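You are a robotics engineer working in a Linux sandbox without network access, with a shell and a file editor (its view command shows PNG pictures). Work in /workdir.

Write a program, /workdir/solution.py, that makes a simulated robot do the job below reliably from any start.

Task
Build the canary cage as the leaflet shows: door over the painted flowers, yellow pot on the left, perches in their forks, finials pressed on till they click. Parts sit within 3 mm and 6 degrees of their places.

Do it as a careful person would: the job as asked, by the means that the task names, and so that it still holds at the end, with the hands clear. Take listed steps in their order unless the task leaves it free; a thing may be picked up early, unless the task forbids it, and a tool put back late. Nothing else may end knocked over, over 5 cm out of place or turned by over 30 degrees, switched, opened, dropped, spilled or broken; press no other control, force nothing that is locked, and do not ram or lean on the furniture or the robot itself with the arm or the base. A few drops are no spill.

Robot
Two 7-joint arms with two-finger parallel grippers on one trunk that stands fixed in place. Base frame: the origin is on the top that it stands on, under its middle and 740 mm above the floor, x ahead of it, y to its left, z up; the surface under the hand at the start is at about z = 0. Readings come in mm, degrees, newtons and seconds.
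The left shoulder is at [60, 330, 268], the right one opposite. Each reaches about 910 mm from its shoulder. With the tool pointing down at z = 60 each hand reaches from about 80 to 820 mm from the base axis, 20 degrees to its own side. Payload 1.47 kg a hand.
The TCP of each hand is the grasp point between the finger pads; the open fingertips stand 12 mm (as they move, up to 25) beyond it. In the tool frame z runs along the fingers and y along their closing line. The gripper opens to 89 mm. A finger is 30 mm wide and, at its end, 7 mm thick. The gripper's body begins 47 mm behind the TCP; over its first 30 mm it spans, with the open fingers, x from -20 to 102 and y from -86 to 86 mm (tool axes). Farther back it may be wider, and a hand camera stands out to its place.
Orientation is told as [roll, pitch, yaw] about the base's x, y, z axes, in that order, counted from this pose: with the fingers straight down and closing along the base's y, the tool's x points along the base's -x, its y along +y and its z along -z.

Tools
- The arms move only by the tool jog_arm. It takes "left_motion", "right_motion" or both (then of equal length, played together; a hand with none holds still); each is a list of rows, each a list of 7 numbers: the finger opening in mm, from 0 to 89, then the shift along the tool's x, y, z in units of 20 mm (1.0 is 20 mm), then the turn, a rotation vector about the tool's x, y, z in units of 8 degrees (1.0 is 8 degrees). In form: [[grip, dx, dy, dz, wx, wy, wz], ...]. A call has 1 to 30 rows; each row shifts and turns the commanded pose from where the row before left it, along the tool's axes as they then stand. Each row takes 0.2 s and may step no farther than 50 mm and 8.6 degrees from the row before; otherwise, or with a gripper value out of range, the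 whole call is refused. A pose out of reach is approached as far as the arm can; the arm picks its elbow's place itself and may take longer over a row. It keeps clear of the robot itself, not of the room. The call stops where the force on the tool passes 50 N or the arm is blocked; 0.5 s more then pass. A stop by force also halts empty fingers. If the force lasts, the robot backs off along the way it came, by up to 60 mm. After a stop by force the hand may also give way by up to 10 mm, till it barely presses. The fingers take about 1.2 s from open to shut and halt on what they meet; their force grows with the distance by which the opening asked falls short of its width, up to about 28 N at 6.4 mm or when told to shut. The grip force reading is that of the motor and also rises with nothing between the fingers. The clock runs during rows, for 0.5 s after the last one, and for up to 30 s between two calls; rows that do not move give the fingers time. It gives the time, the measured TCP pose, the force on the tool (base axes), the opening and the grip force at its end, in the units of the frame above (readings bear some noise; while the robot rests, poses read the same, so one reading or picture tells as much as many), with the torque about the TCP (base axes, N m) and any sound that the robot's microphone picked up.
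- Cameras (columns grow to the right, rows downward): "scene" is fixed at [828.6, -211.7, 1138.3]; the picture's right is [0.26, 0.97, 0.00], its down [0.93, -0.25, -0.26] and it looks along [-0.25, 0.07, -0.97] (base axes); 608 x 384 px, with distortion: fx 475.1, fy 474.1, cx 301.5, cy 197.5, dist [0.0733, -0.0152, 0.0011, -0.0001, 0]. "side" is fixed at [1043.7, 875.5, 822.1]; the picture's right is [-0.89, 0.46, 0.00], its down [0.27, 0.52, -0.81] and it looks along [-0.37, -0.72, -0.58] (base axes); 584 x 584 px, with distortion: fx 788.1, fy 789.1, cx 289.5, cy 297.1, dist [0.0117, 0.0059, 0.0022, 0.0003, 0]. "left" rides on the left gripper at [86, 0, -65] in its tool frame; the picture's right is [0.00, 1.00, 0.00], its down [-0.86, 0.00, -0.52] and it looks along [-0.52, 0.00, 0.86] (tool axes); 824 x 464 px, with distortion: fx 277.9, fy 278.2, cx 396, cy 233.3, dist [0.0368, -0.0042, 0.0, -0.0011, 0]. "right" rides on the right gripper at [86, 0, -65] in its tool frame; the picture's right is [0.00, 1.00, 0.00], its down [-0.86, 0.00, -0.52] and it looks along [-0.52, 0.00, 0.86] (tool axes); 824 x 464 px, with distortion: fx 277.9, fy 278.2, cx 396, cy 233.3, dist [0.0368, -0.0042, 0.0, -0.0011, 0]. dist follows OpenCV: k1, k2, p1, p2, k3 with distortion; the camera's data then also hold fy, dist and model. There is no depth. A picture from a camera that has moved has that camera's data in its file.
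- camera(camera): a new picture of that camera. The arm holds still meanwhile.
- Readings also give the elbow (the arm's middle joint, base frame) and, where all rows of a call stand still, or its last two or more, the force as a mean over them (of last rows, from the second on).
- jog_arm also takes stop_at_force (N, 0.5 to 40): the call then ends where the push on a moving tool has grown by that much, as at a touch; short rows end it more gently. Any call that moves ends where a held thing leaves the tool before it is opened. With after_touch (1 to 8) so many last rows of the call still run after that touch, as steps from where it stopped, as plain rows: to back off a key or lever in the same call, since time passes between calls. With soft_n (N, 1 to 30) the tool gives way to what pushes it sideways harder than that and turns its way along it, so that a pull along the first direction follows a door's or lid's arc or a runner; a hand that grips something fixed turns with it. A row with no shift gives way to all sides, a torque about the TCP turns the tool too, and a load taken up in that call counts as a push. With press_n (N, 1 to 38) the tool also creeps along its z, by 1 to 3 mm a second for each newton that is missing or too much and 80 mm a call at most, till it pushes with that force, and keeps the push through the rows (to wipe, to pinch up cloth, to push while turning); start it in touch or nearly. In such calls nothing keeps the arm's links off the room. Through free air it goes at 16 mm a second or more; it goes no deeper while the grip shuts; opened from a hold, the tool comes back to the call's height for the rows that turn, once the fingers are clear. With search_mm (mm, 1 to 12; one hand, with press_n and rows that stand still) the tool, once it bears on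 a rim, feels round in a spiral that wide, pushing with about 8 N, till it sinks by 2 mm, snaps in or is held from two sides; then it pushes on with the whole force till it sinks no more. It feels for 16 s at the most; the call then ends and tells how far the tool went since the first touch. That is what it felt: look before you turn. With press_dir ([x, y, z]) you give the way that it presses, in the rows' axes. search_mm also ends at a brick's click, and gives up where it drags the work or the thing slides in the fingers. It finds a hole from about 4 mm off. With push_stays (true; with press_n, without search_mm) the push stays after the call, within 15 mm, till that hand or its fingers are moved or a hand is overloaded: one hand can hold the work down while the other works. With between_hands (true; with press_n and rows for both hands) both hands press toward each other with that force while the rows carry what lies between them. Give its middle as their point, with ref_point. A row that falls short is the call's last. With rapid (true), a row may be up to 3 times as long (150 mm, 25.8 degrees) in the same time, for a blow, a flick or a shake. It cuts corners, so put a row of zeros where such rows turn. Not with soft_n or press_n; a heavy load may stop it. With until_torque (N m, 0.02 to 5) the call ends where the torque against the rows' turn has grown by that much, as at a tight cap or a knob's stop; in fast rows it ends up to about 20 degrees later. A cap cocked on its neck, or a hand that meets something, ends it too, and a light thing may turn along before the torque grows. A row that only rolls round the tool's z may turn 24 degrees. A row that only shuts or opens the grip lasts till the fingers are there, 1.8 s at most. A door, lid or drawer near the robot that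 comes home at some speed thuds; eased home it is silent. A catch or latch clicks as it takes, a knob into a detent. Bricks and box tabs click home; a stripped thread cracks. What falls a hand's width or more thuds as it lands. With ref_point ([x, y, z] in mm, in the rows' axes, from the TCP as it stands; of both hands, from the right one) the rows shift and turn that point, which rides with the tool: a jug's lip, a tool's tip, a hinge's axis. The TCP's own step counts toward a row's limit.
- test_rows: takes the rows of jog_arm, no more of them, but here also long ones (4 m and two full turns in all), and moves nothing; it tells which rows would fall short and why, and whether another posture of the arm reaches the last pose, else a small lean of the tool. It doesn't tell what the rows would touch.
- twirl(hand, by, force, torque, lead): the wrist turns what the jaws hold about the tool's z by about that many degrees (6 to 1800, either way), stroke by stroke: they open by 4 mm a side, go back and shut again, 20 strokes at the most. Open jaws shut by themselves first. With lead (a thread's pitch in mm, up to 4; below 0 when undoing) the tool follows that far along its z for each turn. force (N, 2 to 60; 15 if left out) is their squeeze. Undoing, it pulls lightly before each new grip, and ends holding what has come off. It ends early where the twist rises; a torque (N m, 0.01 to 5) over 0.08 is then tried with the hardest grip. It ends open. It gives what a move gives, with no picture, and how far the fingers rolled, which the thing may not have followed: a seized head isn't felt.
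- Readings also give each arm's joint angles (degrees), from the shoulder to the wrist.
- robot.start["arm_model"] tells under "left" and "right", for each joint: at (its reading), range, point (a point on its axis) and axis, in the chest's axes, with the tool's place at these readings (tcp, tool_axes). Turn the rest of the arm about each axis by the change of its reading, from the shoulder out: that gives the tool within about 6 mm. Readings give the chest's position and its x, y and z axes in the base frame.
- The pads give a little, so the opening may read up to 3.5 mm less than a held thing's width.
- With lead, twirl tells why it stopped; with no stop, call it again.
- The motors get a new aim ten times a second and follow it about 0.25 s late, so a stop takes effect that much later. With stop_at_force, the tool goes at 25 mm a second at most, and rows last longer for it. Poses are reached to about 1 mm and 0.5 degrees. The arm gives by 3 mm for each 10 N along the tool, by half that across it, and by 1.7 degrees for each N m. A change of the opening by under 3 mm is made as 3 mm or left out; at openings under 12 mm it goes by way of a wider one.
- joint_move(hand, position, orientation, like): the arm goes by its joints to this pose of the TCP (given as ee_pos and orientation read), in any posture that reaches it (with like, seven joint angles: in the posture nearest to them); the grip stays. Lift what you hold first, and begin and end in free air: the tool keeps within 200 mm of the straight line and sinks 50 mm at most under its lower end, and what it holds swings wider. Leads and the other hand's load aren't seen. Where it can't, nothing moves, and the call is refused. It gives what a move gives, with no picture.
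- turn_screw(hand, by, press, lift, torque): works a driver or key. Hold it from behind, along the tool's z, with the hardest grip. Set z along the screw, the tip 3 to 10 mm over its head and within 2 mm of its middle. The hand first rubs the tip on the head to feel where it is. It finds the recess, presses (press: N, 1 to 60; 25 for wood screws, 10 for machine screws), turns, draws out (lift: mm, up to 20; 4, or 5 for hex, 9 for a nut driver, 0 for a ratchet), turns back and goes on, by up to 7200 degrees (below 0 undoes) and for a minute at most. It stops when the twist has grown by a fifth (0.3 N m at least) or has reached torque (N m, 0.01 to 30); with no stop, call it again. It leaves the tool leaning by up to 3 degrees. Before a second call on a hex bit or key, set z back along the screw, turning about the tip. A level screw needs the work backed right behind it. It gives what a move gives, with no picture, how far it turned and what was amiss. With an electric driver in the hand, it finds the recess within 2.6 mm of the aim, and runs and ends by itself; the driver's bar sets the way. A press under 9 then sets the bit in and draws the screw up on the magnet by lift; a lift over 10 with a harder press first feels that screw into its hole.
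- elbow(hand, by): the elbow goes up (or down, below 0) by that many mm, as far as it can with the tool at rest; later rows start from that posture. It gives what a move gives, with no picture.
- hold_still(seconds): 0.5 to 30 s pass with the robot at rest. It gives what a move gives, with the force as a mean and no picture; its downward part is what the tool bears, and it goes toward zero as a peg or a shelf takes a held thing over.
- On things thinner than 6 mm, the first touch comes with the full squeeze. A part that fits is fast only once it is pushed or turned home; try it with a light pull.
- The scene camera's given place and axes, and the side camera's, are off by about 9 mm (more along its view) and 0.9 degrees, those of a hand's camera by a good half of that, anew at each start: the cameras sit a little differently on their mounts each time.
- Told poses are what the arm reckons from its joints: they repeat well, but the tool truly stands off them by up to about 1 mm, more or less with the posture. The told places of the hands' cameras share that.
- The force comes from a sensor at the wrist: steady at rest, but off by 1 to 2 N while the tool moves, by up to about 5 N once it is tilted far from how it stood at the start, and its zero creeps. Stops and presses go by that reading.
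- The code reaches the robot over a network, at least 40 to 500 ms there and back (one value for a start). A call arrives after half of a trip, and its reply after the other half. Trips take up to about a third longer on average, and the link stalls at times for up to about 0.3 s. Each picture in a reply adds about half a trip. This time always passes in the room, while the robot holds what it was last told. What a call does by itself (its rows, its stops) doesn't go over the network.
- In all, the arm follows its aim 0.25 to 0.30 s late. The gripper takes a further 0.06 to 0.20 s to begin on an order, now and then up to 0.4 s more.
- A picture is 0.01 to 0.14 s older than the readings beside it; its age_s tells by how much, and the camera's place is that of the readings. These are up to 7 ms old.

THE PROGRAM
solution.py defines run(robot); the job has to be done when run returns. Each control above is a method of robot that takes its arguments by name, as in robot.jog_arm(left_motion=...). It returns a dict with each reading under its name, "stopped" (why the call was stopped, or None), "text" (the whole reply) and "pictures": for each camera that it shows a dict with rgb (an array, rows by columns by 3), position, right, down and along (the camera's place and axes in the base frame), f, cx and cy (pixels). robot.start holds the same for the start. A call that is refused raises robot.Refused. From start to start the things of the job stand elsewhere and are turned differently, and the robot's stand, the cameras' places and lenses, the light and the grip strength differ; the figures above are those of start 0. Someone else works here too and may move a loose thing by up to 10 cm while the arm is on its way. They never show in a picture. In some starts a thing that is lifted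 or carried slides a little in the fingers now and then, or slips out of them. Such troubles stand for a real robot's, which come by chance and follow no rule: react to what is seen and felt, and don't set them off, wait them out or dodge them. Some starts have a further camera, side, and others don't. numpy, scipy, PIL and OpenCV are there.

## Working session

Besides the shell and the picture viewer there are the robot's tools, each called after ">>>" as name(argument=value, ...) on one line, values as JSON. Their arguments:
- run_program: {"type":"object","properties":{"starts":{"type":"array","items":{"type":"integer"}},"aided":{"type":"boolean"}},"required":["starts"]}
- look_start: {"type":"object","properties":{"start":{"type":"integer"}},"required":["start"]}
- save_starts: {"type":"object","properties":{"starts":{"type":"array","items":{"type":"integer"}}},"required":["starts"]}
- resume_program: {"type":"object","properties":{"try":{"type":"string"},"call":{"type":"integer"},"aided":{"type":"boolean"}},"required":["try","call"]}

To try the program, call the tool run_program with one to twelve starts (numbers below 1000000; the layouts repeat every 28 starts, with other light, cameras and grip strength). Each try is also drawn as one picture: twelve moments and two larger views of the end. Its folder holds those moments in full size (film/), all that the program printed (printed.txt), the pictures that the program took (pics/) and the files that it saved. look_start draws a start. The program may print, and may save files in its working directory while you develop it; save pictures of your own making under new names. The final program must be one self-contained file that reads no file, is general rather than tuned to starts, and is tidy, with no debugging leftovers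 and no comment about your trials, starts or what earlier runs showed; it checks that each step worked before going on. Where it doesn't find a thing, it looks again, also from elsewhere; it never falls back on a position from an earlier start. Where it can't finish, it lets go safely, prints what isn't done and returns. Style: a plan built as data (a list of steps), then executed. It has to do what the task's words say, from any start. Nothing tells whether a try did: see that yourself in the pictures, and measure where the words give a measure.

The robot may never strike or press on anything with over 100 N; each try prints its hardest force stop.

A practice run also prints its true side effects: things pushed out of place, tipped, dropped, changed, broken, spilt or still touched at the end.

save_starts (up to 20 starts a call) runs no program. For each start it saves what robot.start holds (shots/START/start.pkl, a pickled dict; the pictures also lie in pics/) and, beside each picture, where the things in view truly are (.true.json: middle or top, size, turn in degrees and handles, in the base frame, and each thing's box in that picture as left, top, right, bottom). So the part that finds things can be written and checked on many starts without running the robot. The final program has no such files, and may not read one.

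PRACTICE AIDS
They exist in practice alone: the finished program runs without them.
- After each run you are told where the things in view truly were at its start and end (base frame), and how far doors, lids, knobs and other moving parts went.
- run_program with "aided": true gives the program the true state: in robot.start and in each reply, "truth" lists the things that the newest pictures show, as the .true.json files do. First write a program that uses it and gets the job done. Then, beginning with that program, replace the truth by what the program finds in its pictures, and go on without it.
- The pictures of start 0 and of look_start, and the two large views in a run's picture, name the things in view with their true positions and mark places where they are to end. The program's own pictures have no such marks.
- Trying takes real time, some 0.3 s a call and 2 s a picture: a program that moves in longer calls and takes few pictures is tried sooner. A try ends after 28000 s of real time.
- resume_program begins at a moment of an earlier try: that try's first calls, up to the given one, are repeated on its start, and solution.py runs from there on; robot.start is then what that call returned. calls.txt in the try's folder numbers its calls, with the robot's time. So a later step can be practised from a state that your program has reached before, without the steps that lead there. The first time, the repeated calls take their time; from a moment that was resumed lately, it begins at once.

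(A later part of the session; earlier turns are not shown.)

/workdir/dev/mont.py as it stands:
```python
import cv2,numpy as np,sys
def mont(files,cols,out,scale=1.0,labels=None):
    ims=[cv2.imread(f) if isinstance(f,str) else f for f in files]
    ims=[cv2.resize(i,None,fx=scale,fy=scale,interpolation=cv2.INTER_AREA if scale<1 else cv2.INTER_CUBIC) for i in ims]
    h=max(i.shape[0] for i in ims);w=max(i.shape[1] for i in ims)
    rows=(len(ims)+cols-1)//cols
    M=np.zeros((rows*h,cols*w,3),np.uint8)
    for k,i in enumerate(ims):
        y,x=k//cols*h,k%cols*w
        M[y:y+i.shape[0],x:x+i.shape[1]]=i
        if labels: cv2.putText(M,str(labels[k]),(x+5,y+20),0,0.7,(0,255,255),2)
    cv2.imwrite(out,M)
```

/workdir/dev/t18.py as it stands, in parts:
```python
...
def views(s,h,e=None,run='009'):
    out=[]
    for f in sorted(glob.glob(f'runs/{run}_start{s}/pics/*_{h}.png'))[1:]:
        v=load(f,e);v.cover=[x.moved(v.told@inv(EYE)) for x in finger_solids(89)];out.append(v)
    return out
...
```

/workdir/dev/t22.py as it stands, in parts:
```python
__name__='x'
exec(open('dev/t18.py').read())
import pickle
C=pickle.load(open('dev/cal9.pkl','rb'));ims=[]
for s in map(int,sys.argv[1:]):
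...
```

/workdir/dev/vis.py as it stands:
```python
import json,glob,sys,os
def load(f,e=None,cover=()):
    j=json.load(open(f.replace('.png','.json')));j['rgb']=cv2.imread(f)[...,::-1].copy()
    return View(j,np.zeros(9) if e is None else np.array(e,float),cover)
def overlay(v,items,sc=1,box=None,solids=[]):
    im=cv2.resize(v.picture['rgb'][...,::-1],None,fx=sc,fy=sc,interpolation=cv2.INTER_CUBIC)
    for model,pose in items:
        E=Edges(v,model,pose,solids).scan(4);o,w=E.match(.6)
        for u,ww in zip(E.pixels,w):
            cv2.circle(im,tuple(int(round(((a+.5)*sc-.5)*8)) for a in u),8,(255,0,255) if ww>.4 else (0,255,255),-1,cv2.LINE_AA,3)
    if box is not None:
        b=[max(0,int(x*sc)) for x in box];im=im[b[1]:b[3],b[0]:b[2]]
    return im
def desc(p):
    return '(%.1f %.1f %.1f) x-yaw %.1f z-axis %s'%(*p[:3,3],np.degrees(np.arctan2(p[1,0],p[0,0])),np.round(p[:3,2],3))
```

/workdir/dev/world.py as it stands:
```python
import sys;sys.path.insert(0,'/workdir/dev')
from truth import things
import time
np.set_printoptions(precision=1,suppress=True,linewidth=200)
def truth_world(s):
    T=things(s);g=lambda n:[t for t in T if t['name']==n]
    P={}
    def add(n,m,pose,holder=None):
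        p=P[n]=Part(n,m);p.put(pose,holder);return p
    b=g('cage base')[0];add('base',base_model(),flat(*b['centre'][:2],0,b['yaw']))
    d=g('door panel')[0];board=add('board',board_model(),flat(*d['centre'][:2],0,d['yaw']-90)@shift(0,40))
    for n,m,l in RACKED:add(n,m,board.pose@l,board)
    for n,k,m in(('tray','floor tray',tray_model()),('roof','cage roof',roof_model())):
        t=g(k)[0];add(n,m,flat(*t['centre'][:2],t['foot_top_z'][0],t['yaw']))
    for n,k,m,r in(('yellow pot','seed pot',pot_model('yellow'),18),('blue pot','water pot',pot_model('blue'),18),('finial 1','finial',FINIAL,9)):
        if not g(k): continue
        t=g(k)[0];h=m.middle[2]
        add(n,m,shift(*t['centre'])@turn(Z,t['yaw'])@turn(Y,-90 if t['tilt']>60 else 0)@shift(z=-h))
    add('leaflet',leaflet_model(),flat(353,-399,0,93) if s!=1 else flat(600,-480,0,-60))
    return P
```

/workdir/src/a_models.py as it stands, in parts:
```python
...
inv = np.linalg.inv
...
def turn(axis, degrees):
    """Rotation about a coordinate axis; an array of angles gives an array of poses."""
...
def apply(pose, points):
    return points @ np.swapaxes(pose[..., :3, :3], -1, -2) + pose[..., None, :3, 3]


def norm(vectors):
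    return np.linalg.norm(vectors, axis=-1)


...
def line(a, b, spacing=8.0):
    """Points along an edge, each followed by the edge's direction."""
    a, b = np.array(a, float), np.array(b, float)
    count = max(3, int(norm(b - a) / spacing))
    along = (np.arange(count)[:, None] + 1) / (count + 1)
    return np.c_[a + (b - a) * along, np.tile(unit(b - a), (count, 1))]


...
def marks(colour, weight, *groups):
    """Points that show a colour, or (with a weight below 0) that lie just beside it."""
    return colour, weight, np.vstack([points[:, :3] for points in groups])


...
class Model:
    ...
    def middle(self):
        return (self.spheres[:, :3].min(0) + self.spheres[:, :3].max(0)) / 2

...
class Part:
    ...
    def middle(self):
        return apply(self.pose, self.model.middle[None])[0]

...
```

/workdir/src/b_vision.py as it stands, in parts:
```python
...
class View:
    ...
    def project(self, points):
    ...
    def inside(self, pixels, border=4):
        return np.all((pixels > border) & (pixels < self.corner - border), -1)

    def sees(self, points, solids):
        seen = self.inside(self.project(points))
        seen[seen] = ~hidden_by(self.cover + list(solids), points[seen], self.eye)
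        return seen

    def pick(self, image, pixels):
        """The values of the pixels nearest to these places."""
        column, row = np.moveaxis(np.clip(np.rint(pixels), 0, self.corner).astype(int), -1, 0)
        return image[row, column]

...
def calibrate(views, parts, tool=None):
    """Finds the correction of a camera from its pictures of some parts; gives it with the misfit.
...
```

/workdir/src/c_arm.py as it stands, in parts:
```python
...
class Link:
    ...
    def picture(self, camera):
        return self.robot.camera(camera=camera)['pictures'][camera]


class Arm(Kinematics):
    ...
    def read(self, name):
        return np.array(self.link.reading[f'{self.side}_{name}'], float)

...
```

View /workdir/v/m0.png

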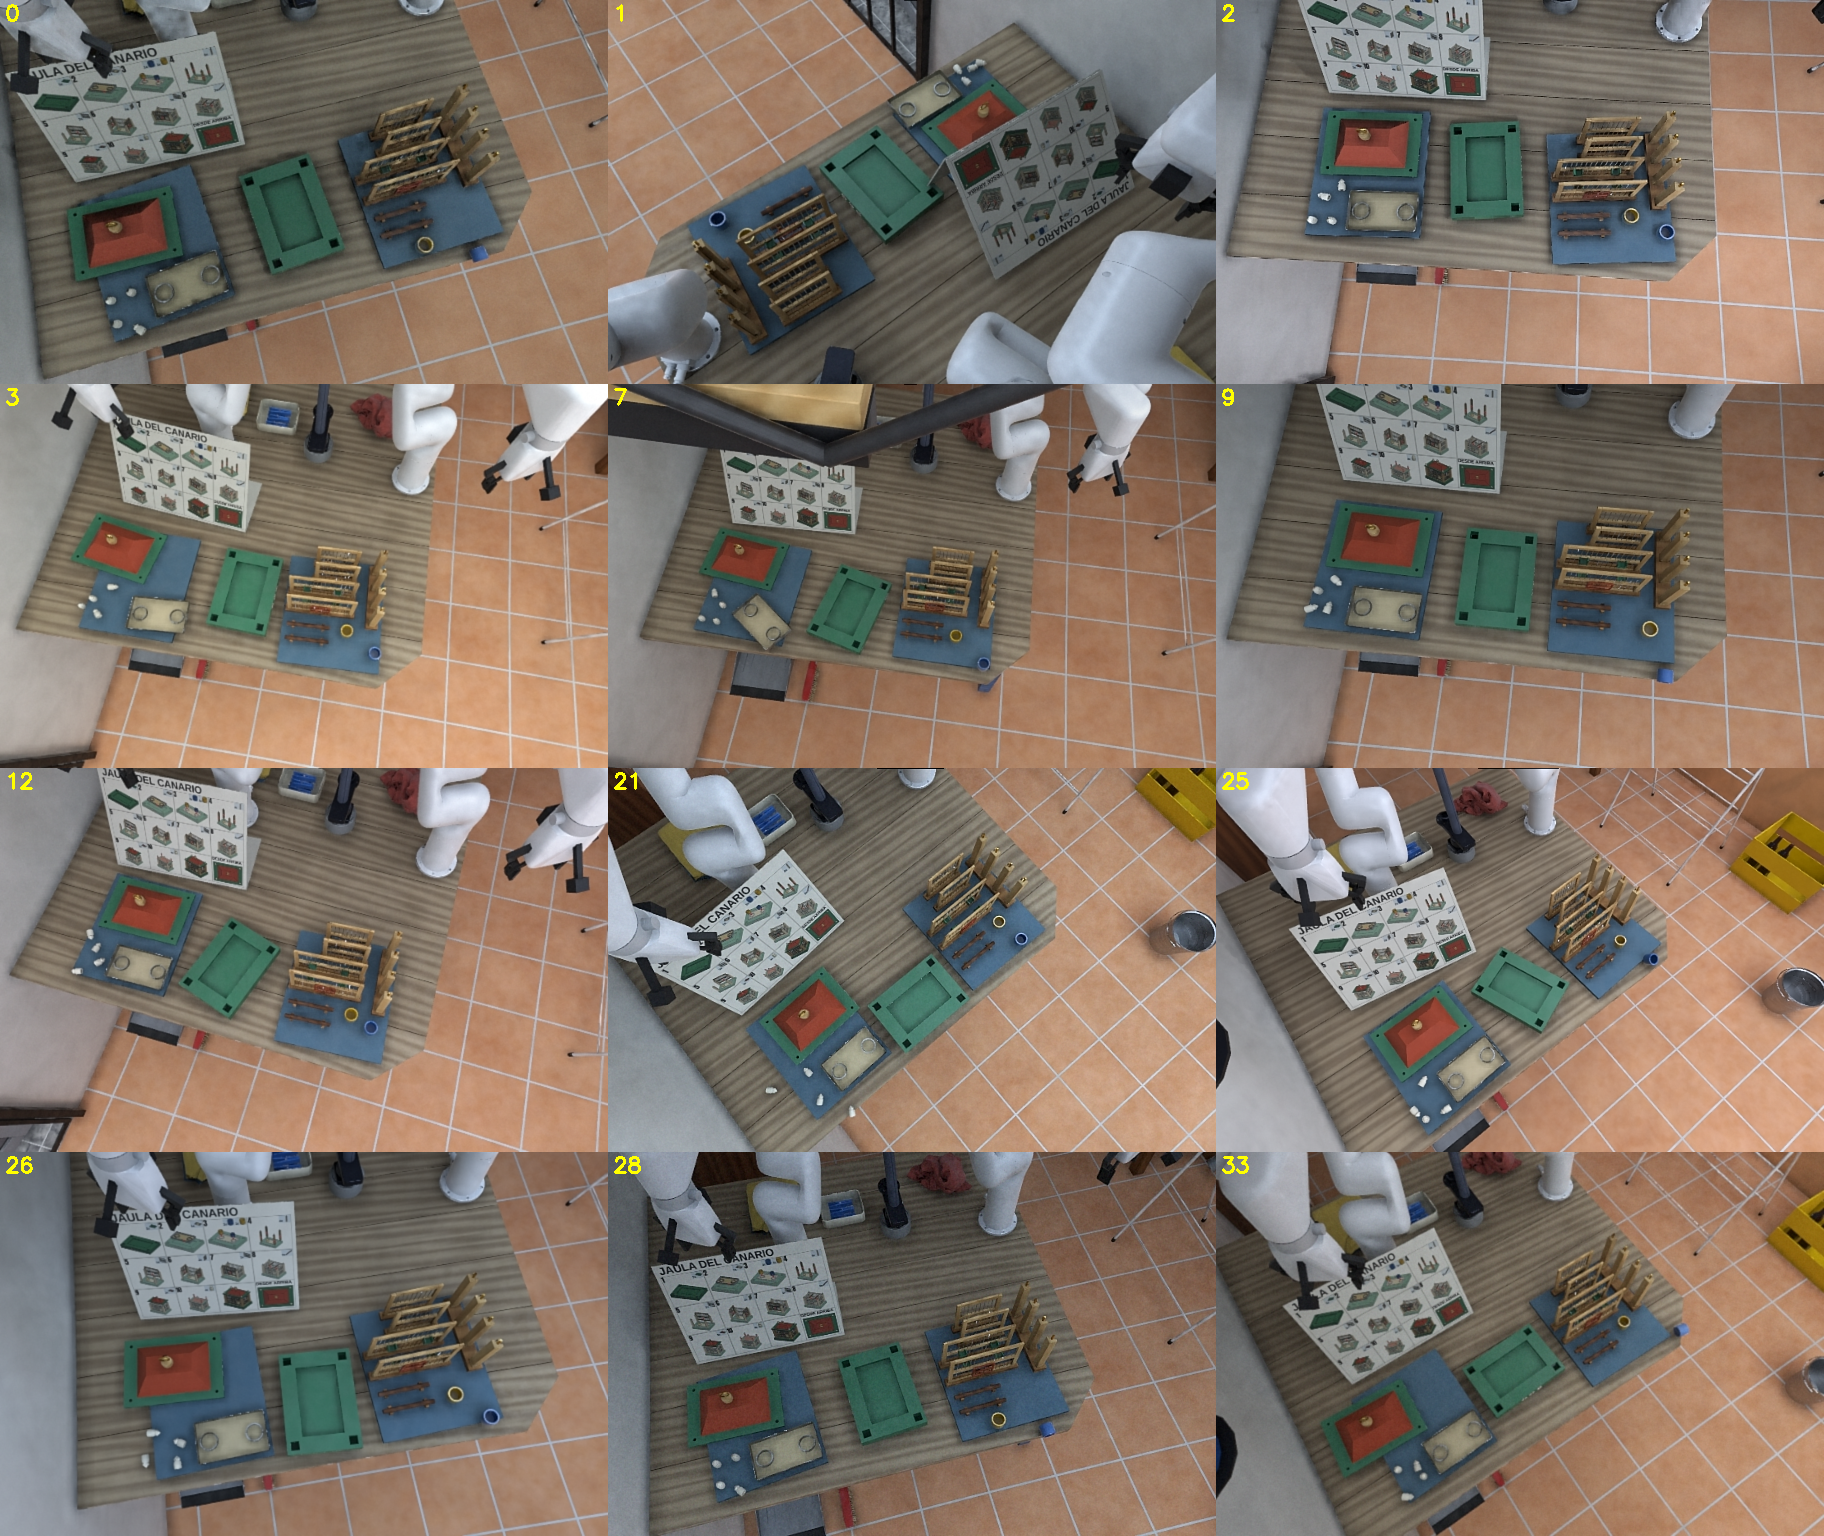

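```bash
cd /workdir && cat > dev/t24.py <<'E'
__name__='x'
exec(open('dev/t18.py').read())
import pickle
C=pickle.load(open('dev/cal9.pkl','rb'))
ims=[]
for s in (3,26):
    vs=views(s,'right',C[(s,'right')])
    v=vs[-1]
    xs=np.arange(380,800,1.);ys=np.arange(-700,-260,1.)
    P=np.stack(np.broadcast_arrays(xs[:,None],ys[None],14.),-1)
    im=cv2.remap(v.picture['rgb'][...,::-1].copy(),v.project(P).astype(np.float32),None,cv2.INTER_LINEAR)
    im=cv2.resize(im,None,fx=1.5,fy=1.5)
    for x in range(400,800,50):cv2.putText(im,str(x),(0,int((x-380)*1.5)),0,.4,(0,255,255));cv2.line(im,(0,int((x-380)*1.5)),(700,int((x-380)*1.5)),(0,200,200),1)
    for y in range(-700,-260,50):cv2.putText(im,str(y),(int((y+700)*1.5),10),0,.4,(0,255,255));cv2.line(im,(int((y+700)*1.5),0),(int((y+700)*1.5),700),(0,200,200),1)
    ims.append(im)
mont(ims,2,'v/m0.png')
# flowers
ims=[]
for s in (0,1,2,3,7,9,12,21,25,26,28,33):
    B=truth_world(s%28)['base'];row=[]
    for side in (0,180):
        pose=B.pose@turn(Z,side);best=None
        for h in('left','right'):
            for v in views(s,h,C[(s,h)]):
                e=apply(inv(pose),v.eye[None])[0]-(0,-90,17);q=-e[1]/norm(e)**2*278
                if v.inside(v.project(apply(pose,np.array([[-40,-90,17],[40,-90,17.]])))).all() and(best is None or q>best[0]):best=q,v
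        q,v=best
        P=np.stack(np.broadcast_arrays(np.arange(-125,125,.5)[None],-90.,np.arange(40,-6,-.5)[:,None]),-1)
        im=cv2.remap(v.picture['rgb'][...,::-1].copy(),v.project(apply(pose,P)).astype(np.float32),None,cv2.INTER_LINEAR)
        cv2.putText(im,'%d %.2f'%(s,q),(0,12),0,.5,(0,255,255));ims.append(im)
mont(ims,2,'v/m1.png')
E
python dev/t24.py
```

```text
(no output)
```

View /workdir/v/m0.png

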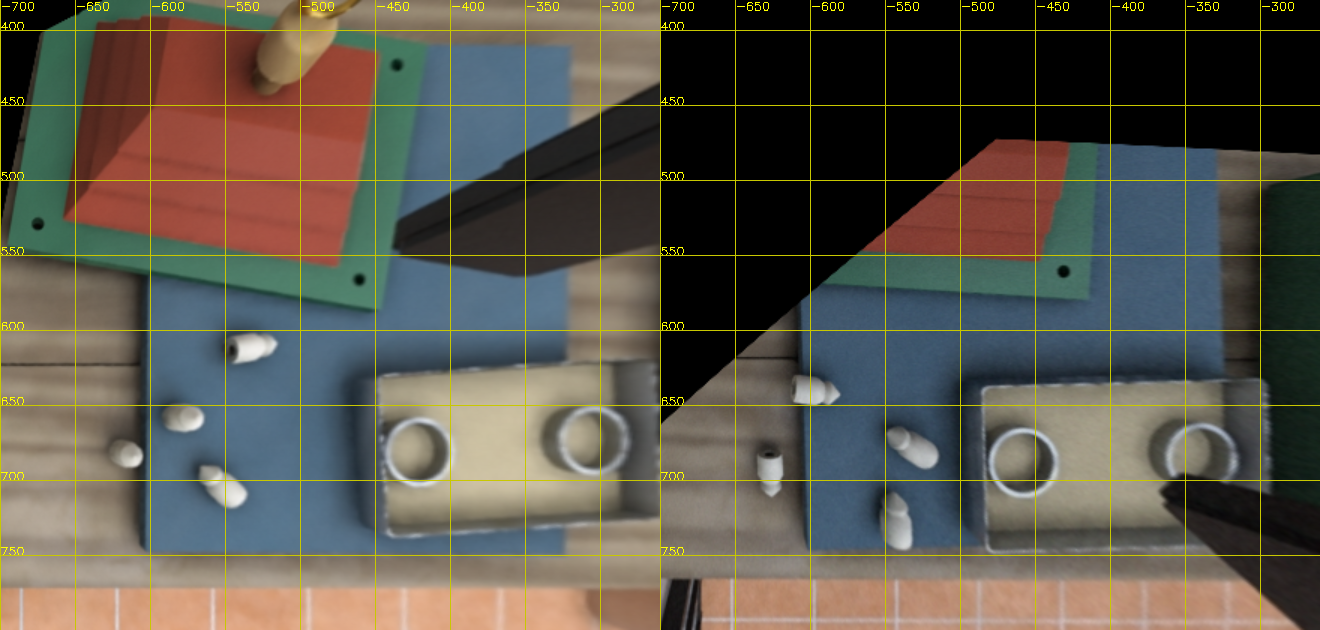

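View /workdir/v/m1.png

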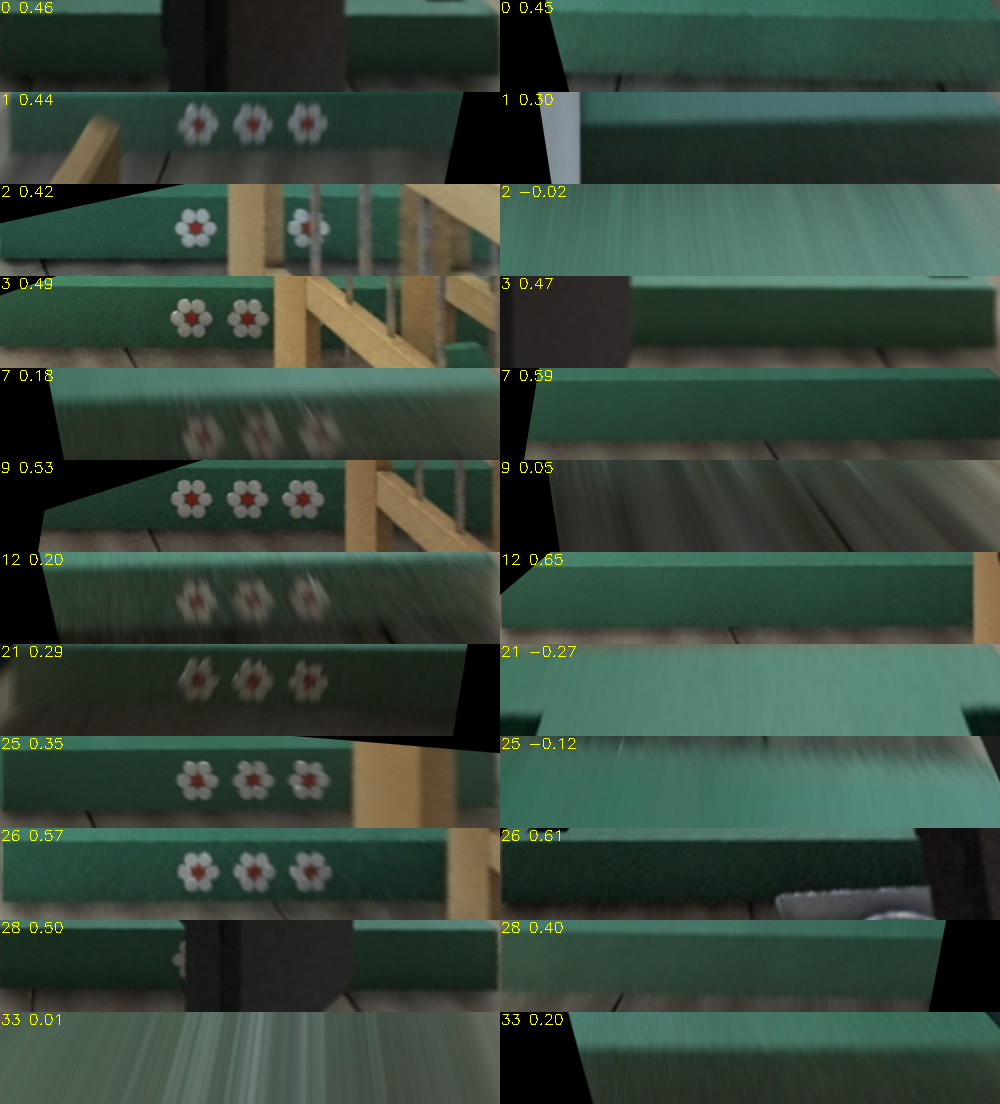

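```bash
cd /workdir && cat > dev/t25.py <<'E'
__name__='x'
exec(open('dev/t18.py').read())
import pickle
C=pickle.load(open('dev/cal9.pkl','rb'))
for s in (0,1,2,3,7,9,12,21,25,26,28,33):
    P=truth_world(s%28)
    sc=load(sorted(glob.glob(f'runs/009_start{s}/pics/*_scene.png'))[-1])
    ps=[P['base'],P['board'],P['roof']]
    t=time.time();e,err=calibrate([sc],ps);t=time.time()-t
    out='%2d %.2f %.1fs'%(s,err,t)
    for v in (sc,views(s,'right',C[(s,'right')])[-1]):
        pts=apply(P['tray'].pose,P['tray'].model.marks[0][2]);u=v.project(pts);u=u[v.sees(pts,[])]
        out+='  sand '+' '.join(str(np.percentile(v.pick(t,u),[20,80])) for t in v.tones) if len(u) else ''
    print(out)
    out='     '
    for n in('yellow pot','blue pot'):
        pts=apply(P[n].pose,P[n].model.marks[0][2]);u=sc.project(pts)
        out+='  '+n+' '.join(str(np.percentile(sc.pick(t,u),[20,80])) for t in sc.tones)
    print(out)
E
python dev/t25.py
```

```text
 0 0.16 0.9s  sand [0.   0.01] [-0.18 -0.17] [0.06 0.29]  sand [0.01 0.01] [-0.19 -0.18] [0.02 0.28]
       yellow pot[0.01 0.07] [-0.34 -0.13] [-0.51  0.08]  blue pot[-0.4  -0.34] [0.41 0.46] [-0.26  0.1 ]
 1 0.18 0.6s  sand [-0.01  0.  ] [-0.15 -0.13] [0.27 0.53]  sand [-0.03 -0.02] [-0.1  -0.09] [0.21 0.47]
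       yellow pot[0.06 0.15] [-0.37 -0.25] [-0.28  0.32]  blue pot[-0.7  -0.23] [0.29 0.7 ] [-1.35  0.06]
 2 0.17 0.6s  sand [0.01 0.02] [-0.14 -0.13] [0.01 0.28]  sand [0.02 0.02] [-0.15 -0.14] [0.16 0.36]
       yellow pot[0.04 0.11] [-0.34 -0.1 ] [-0.49  0.05]  blue pot[-0.26 -0.15] [0.24 0.37] [-0.79 -0.02]
 3 0.46 0.8s  sand [0.04 0.05] [-0.2  -0.19] [0.22 0.45]  sand [0.05 0.06] [-0.17 -0.16] [0.14 0.38]
       yellow pot[-0.21  0.07] [-0.33  0.1 ] [-0.38  0.16]  blue pot[-0.28 -0.27] [0.15 0.21] [-0.08  0.04]
 7 0.72 1.1s  sand [0.04 0.05] [-0.19 -0.13] [-0.02  0.41]  sand [0.02 0.03] [-0.17 -0.16] [0.27 0.41]
       yellow pot[-0.26 -0.05] [-0.09  0.17] [-0.13 -0.01]  blue pot[-0.29 -0.28] [0.17 0.26] [-0.06  0.07]
 9 0.16 0.8s  sand [0.02 0.02] [-0.16 -0.15] [0.26 0.47]  sand [0.   0.01] [-0.17 -0.16] [0.26 0.45]
       yellow pot[0.06 0.13] [-0.46 -0.22] [-0.18  0.3 ]  blue pot[-0.4  -0.35] [0.44 0.48] [-0.14  0.24]
12 0.16 0.6s  sand [0.04 0.05] [-0.16 -0.15] [0.21 0.38]  sand [0.01 0.02] [-0.16 -0.15] [0.27 0.43]
       yellow pot[0.16 0.22] [-1.05 -0.63] [-0.29 -0.02]  blue pot[-0.33 -0.26] [0.38 0.49] [-0.59 -0.18]
21 0.18 0.7s  sand [-0.    0.01] [-0.15 -0.14] [0.28 0.46]  sand [0.04 0.04] [-0.17 -0.16] [0.26 0.42]
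       yellow pot[0.02 0.1 ] [-0.46 -0.16] [-0.33  0.29]  blue pot[-0.31 -0.22] [0.27 0.43] [-0.62  0.04]
25 0.14 1.0s  sand [0.04 0.05] [-0.15 -0.14] [0.3 0.5]  sand [0. 0.] [-0.14 -0.13] [0.32 0.46]
       yellow pot[0.07 0.24] [-0.94 -0.23] [-0.46  0.37]  blue pot[-0.85 -0.26] [0.38 0.77] [-1.21 -0.27]
26 0.19 0.9s  sand [-0.01 -0.01] [-0.11 -0.11] [0.27 0.43]  sand [0.03 0.04] [-0.14 -0.12] [0.14 0.35]
       yellow pot[0.03 0.13] [-0.49 -0.22] [-0.36  0.31]  blue pot[-0.33 -0.2 ] [0.3  0.47] [-0.64  0.1 ]
28 0.18 1.2s  sand [-0.01  0.  ] [-0.14 -0.12] [0.26 0.48]  sand [0.01 0.02] [-0.15 -0.14] [0.16 0.37]
       yellow pot[0.06 0.13] [-0.6  -0.31] [-0.32  0.4 ]  blue pot[-0.48 -0.36] [0.47 0.54] [-0.14  0.21]
33 0.15 1.3s  sand [0.04 0.05] [-0.18 -0.17] [0.22 0.44]  sand [0.01 0.01] [-0.16 -0.15] [0.05 0.16]
       yellow pot[0.09 0.26] [-1.16 -0.29] [-0.45  0.27]  blue pot[-0.25 -0.2 ] [0.32 0.34] [0.09 0.42]
```

```bash
cd /workdir && cat > dev/t26.py <<'E'
__name__='x'
exec(open('dev/t18.py').read())
import pickle
C=pickle.load(open('dev/cal9.pkl','rb'))
ims=[];big=[]
for s in (0,1,2,3,7,9,25,26):
    P=truth_world(s%28)
    sc=load(sorted(glob.glob(f'runs/009_start{s}/pics/*_scene.png'))[-1])
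    ps=[P['base'],P['board'],P['roof']]
    e,err=calibrate([sc],ps);print(s,e,err)
    if s in(3,7):big.append(overlay(sc,[(p.model,p.pose) for p in ps],2,(50,130,420,320)))
    for v,r in ((sc,16),(views(s,'left',C[(s,'left')])[-2],40)):
        for n in('yellow pot','blue pot'):
            u=np.clip(v.project(P[n].middle[None])[0],r,v.corner-r)
            ims.append(overlay(v,[],90/r,(*(u-r),*(u+r))))
mont(ims,8,'v/m0.png');mont(big,2,'v/m1.png')
E
python dev/t26.py
```

```text
0 [-3.16 -1.1   3.33  0.26  0.12 -0.04  0.24  1.4  -0.86] 0.16493856921032418
1 [-2.91  9.38 -1.97  0.7   0.09  0.14  1.08  1.58  2.18] 0.1768802602745323
2 [ 4.13  4.04 -0.24 -0.19  0.2   0.18  0.05 -0.37  0.  ] 0.16800967366895575
3 [177.61  18.94  -8.92   0.13   0.73   2.34   0.01  59.39  -0.04] 0.4563146036635431
7 [ 204.72 -185.74  -69.18    3.55    3.54    2.55   -0.57   87.91  -94.71] 0.7183855538184618
9 [ 4.61 -2.34  2.33  0.02 -0.24  0.11  0.7   0.13  0.63] 0.15882940516050803
25 [ 2.56  6.41 -4.96  0.71  0.68  0.58 -0.22  0.62  1.98] 0.15664907911925
26 [-19.19  -1.78   4.21   1.68   0.01  -0.22  -1.1   -5.84  -0.82] 0.1803814725459554
```

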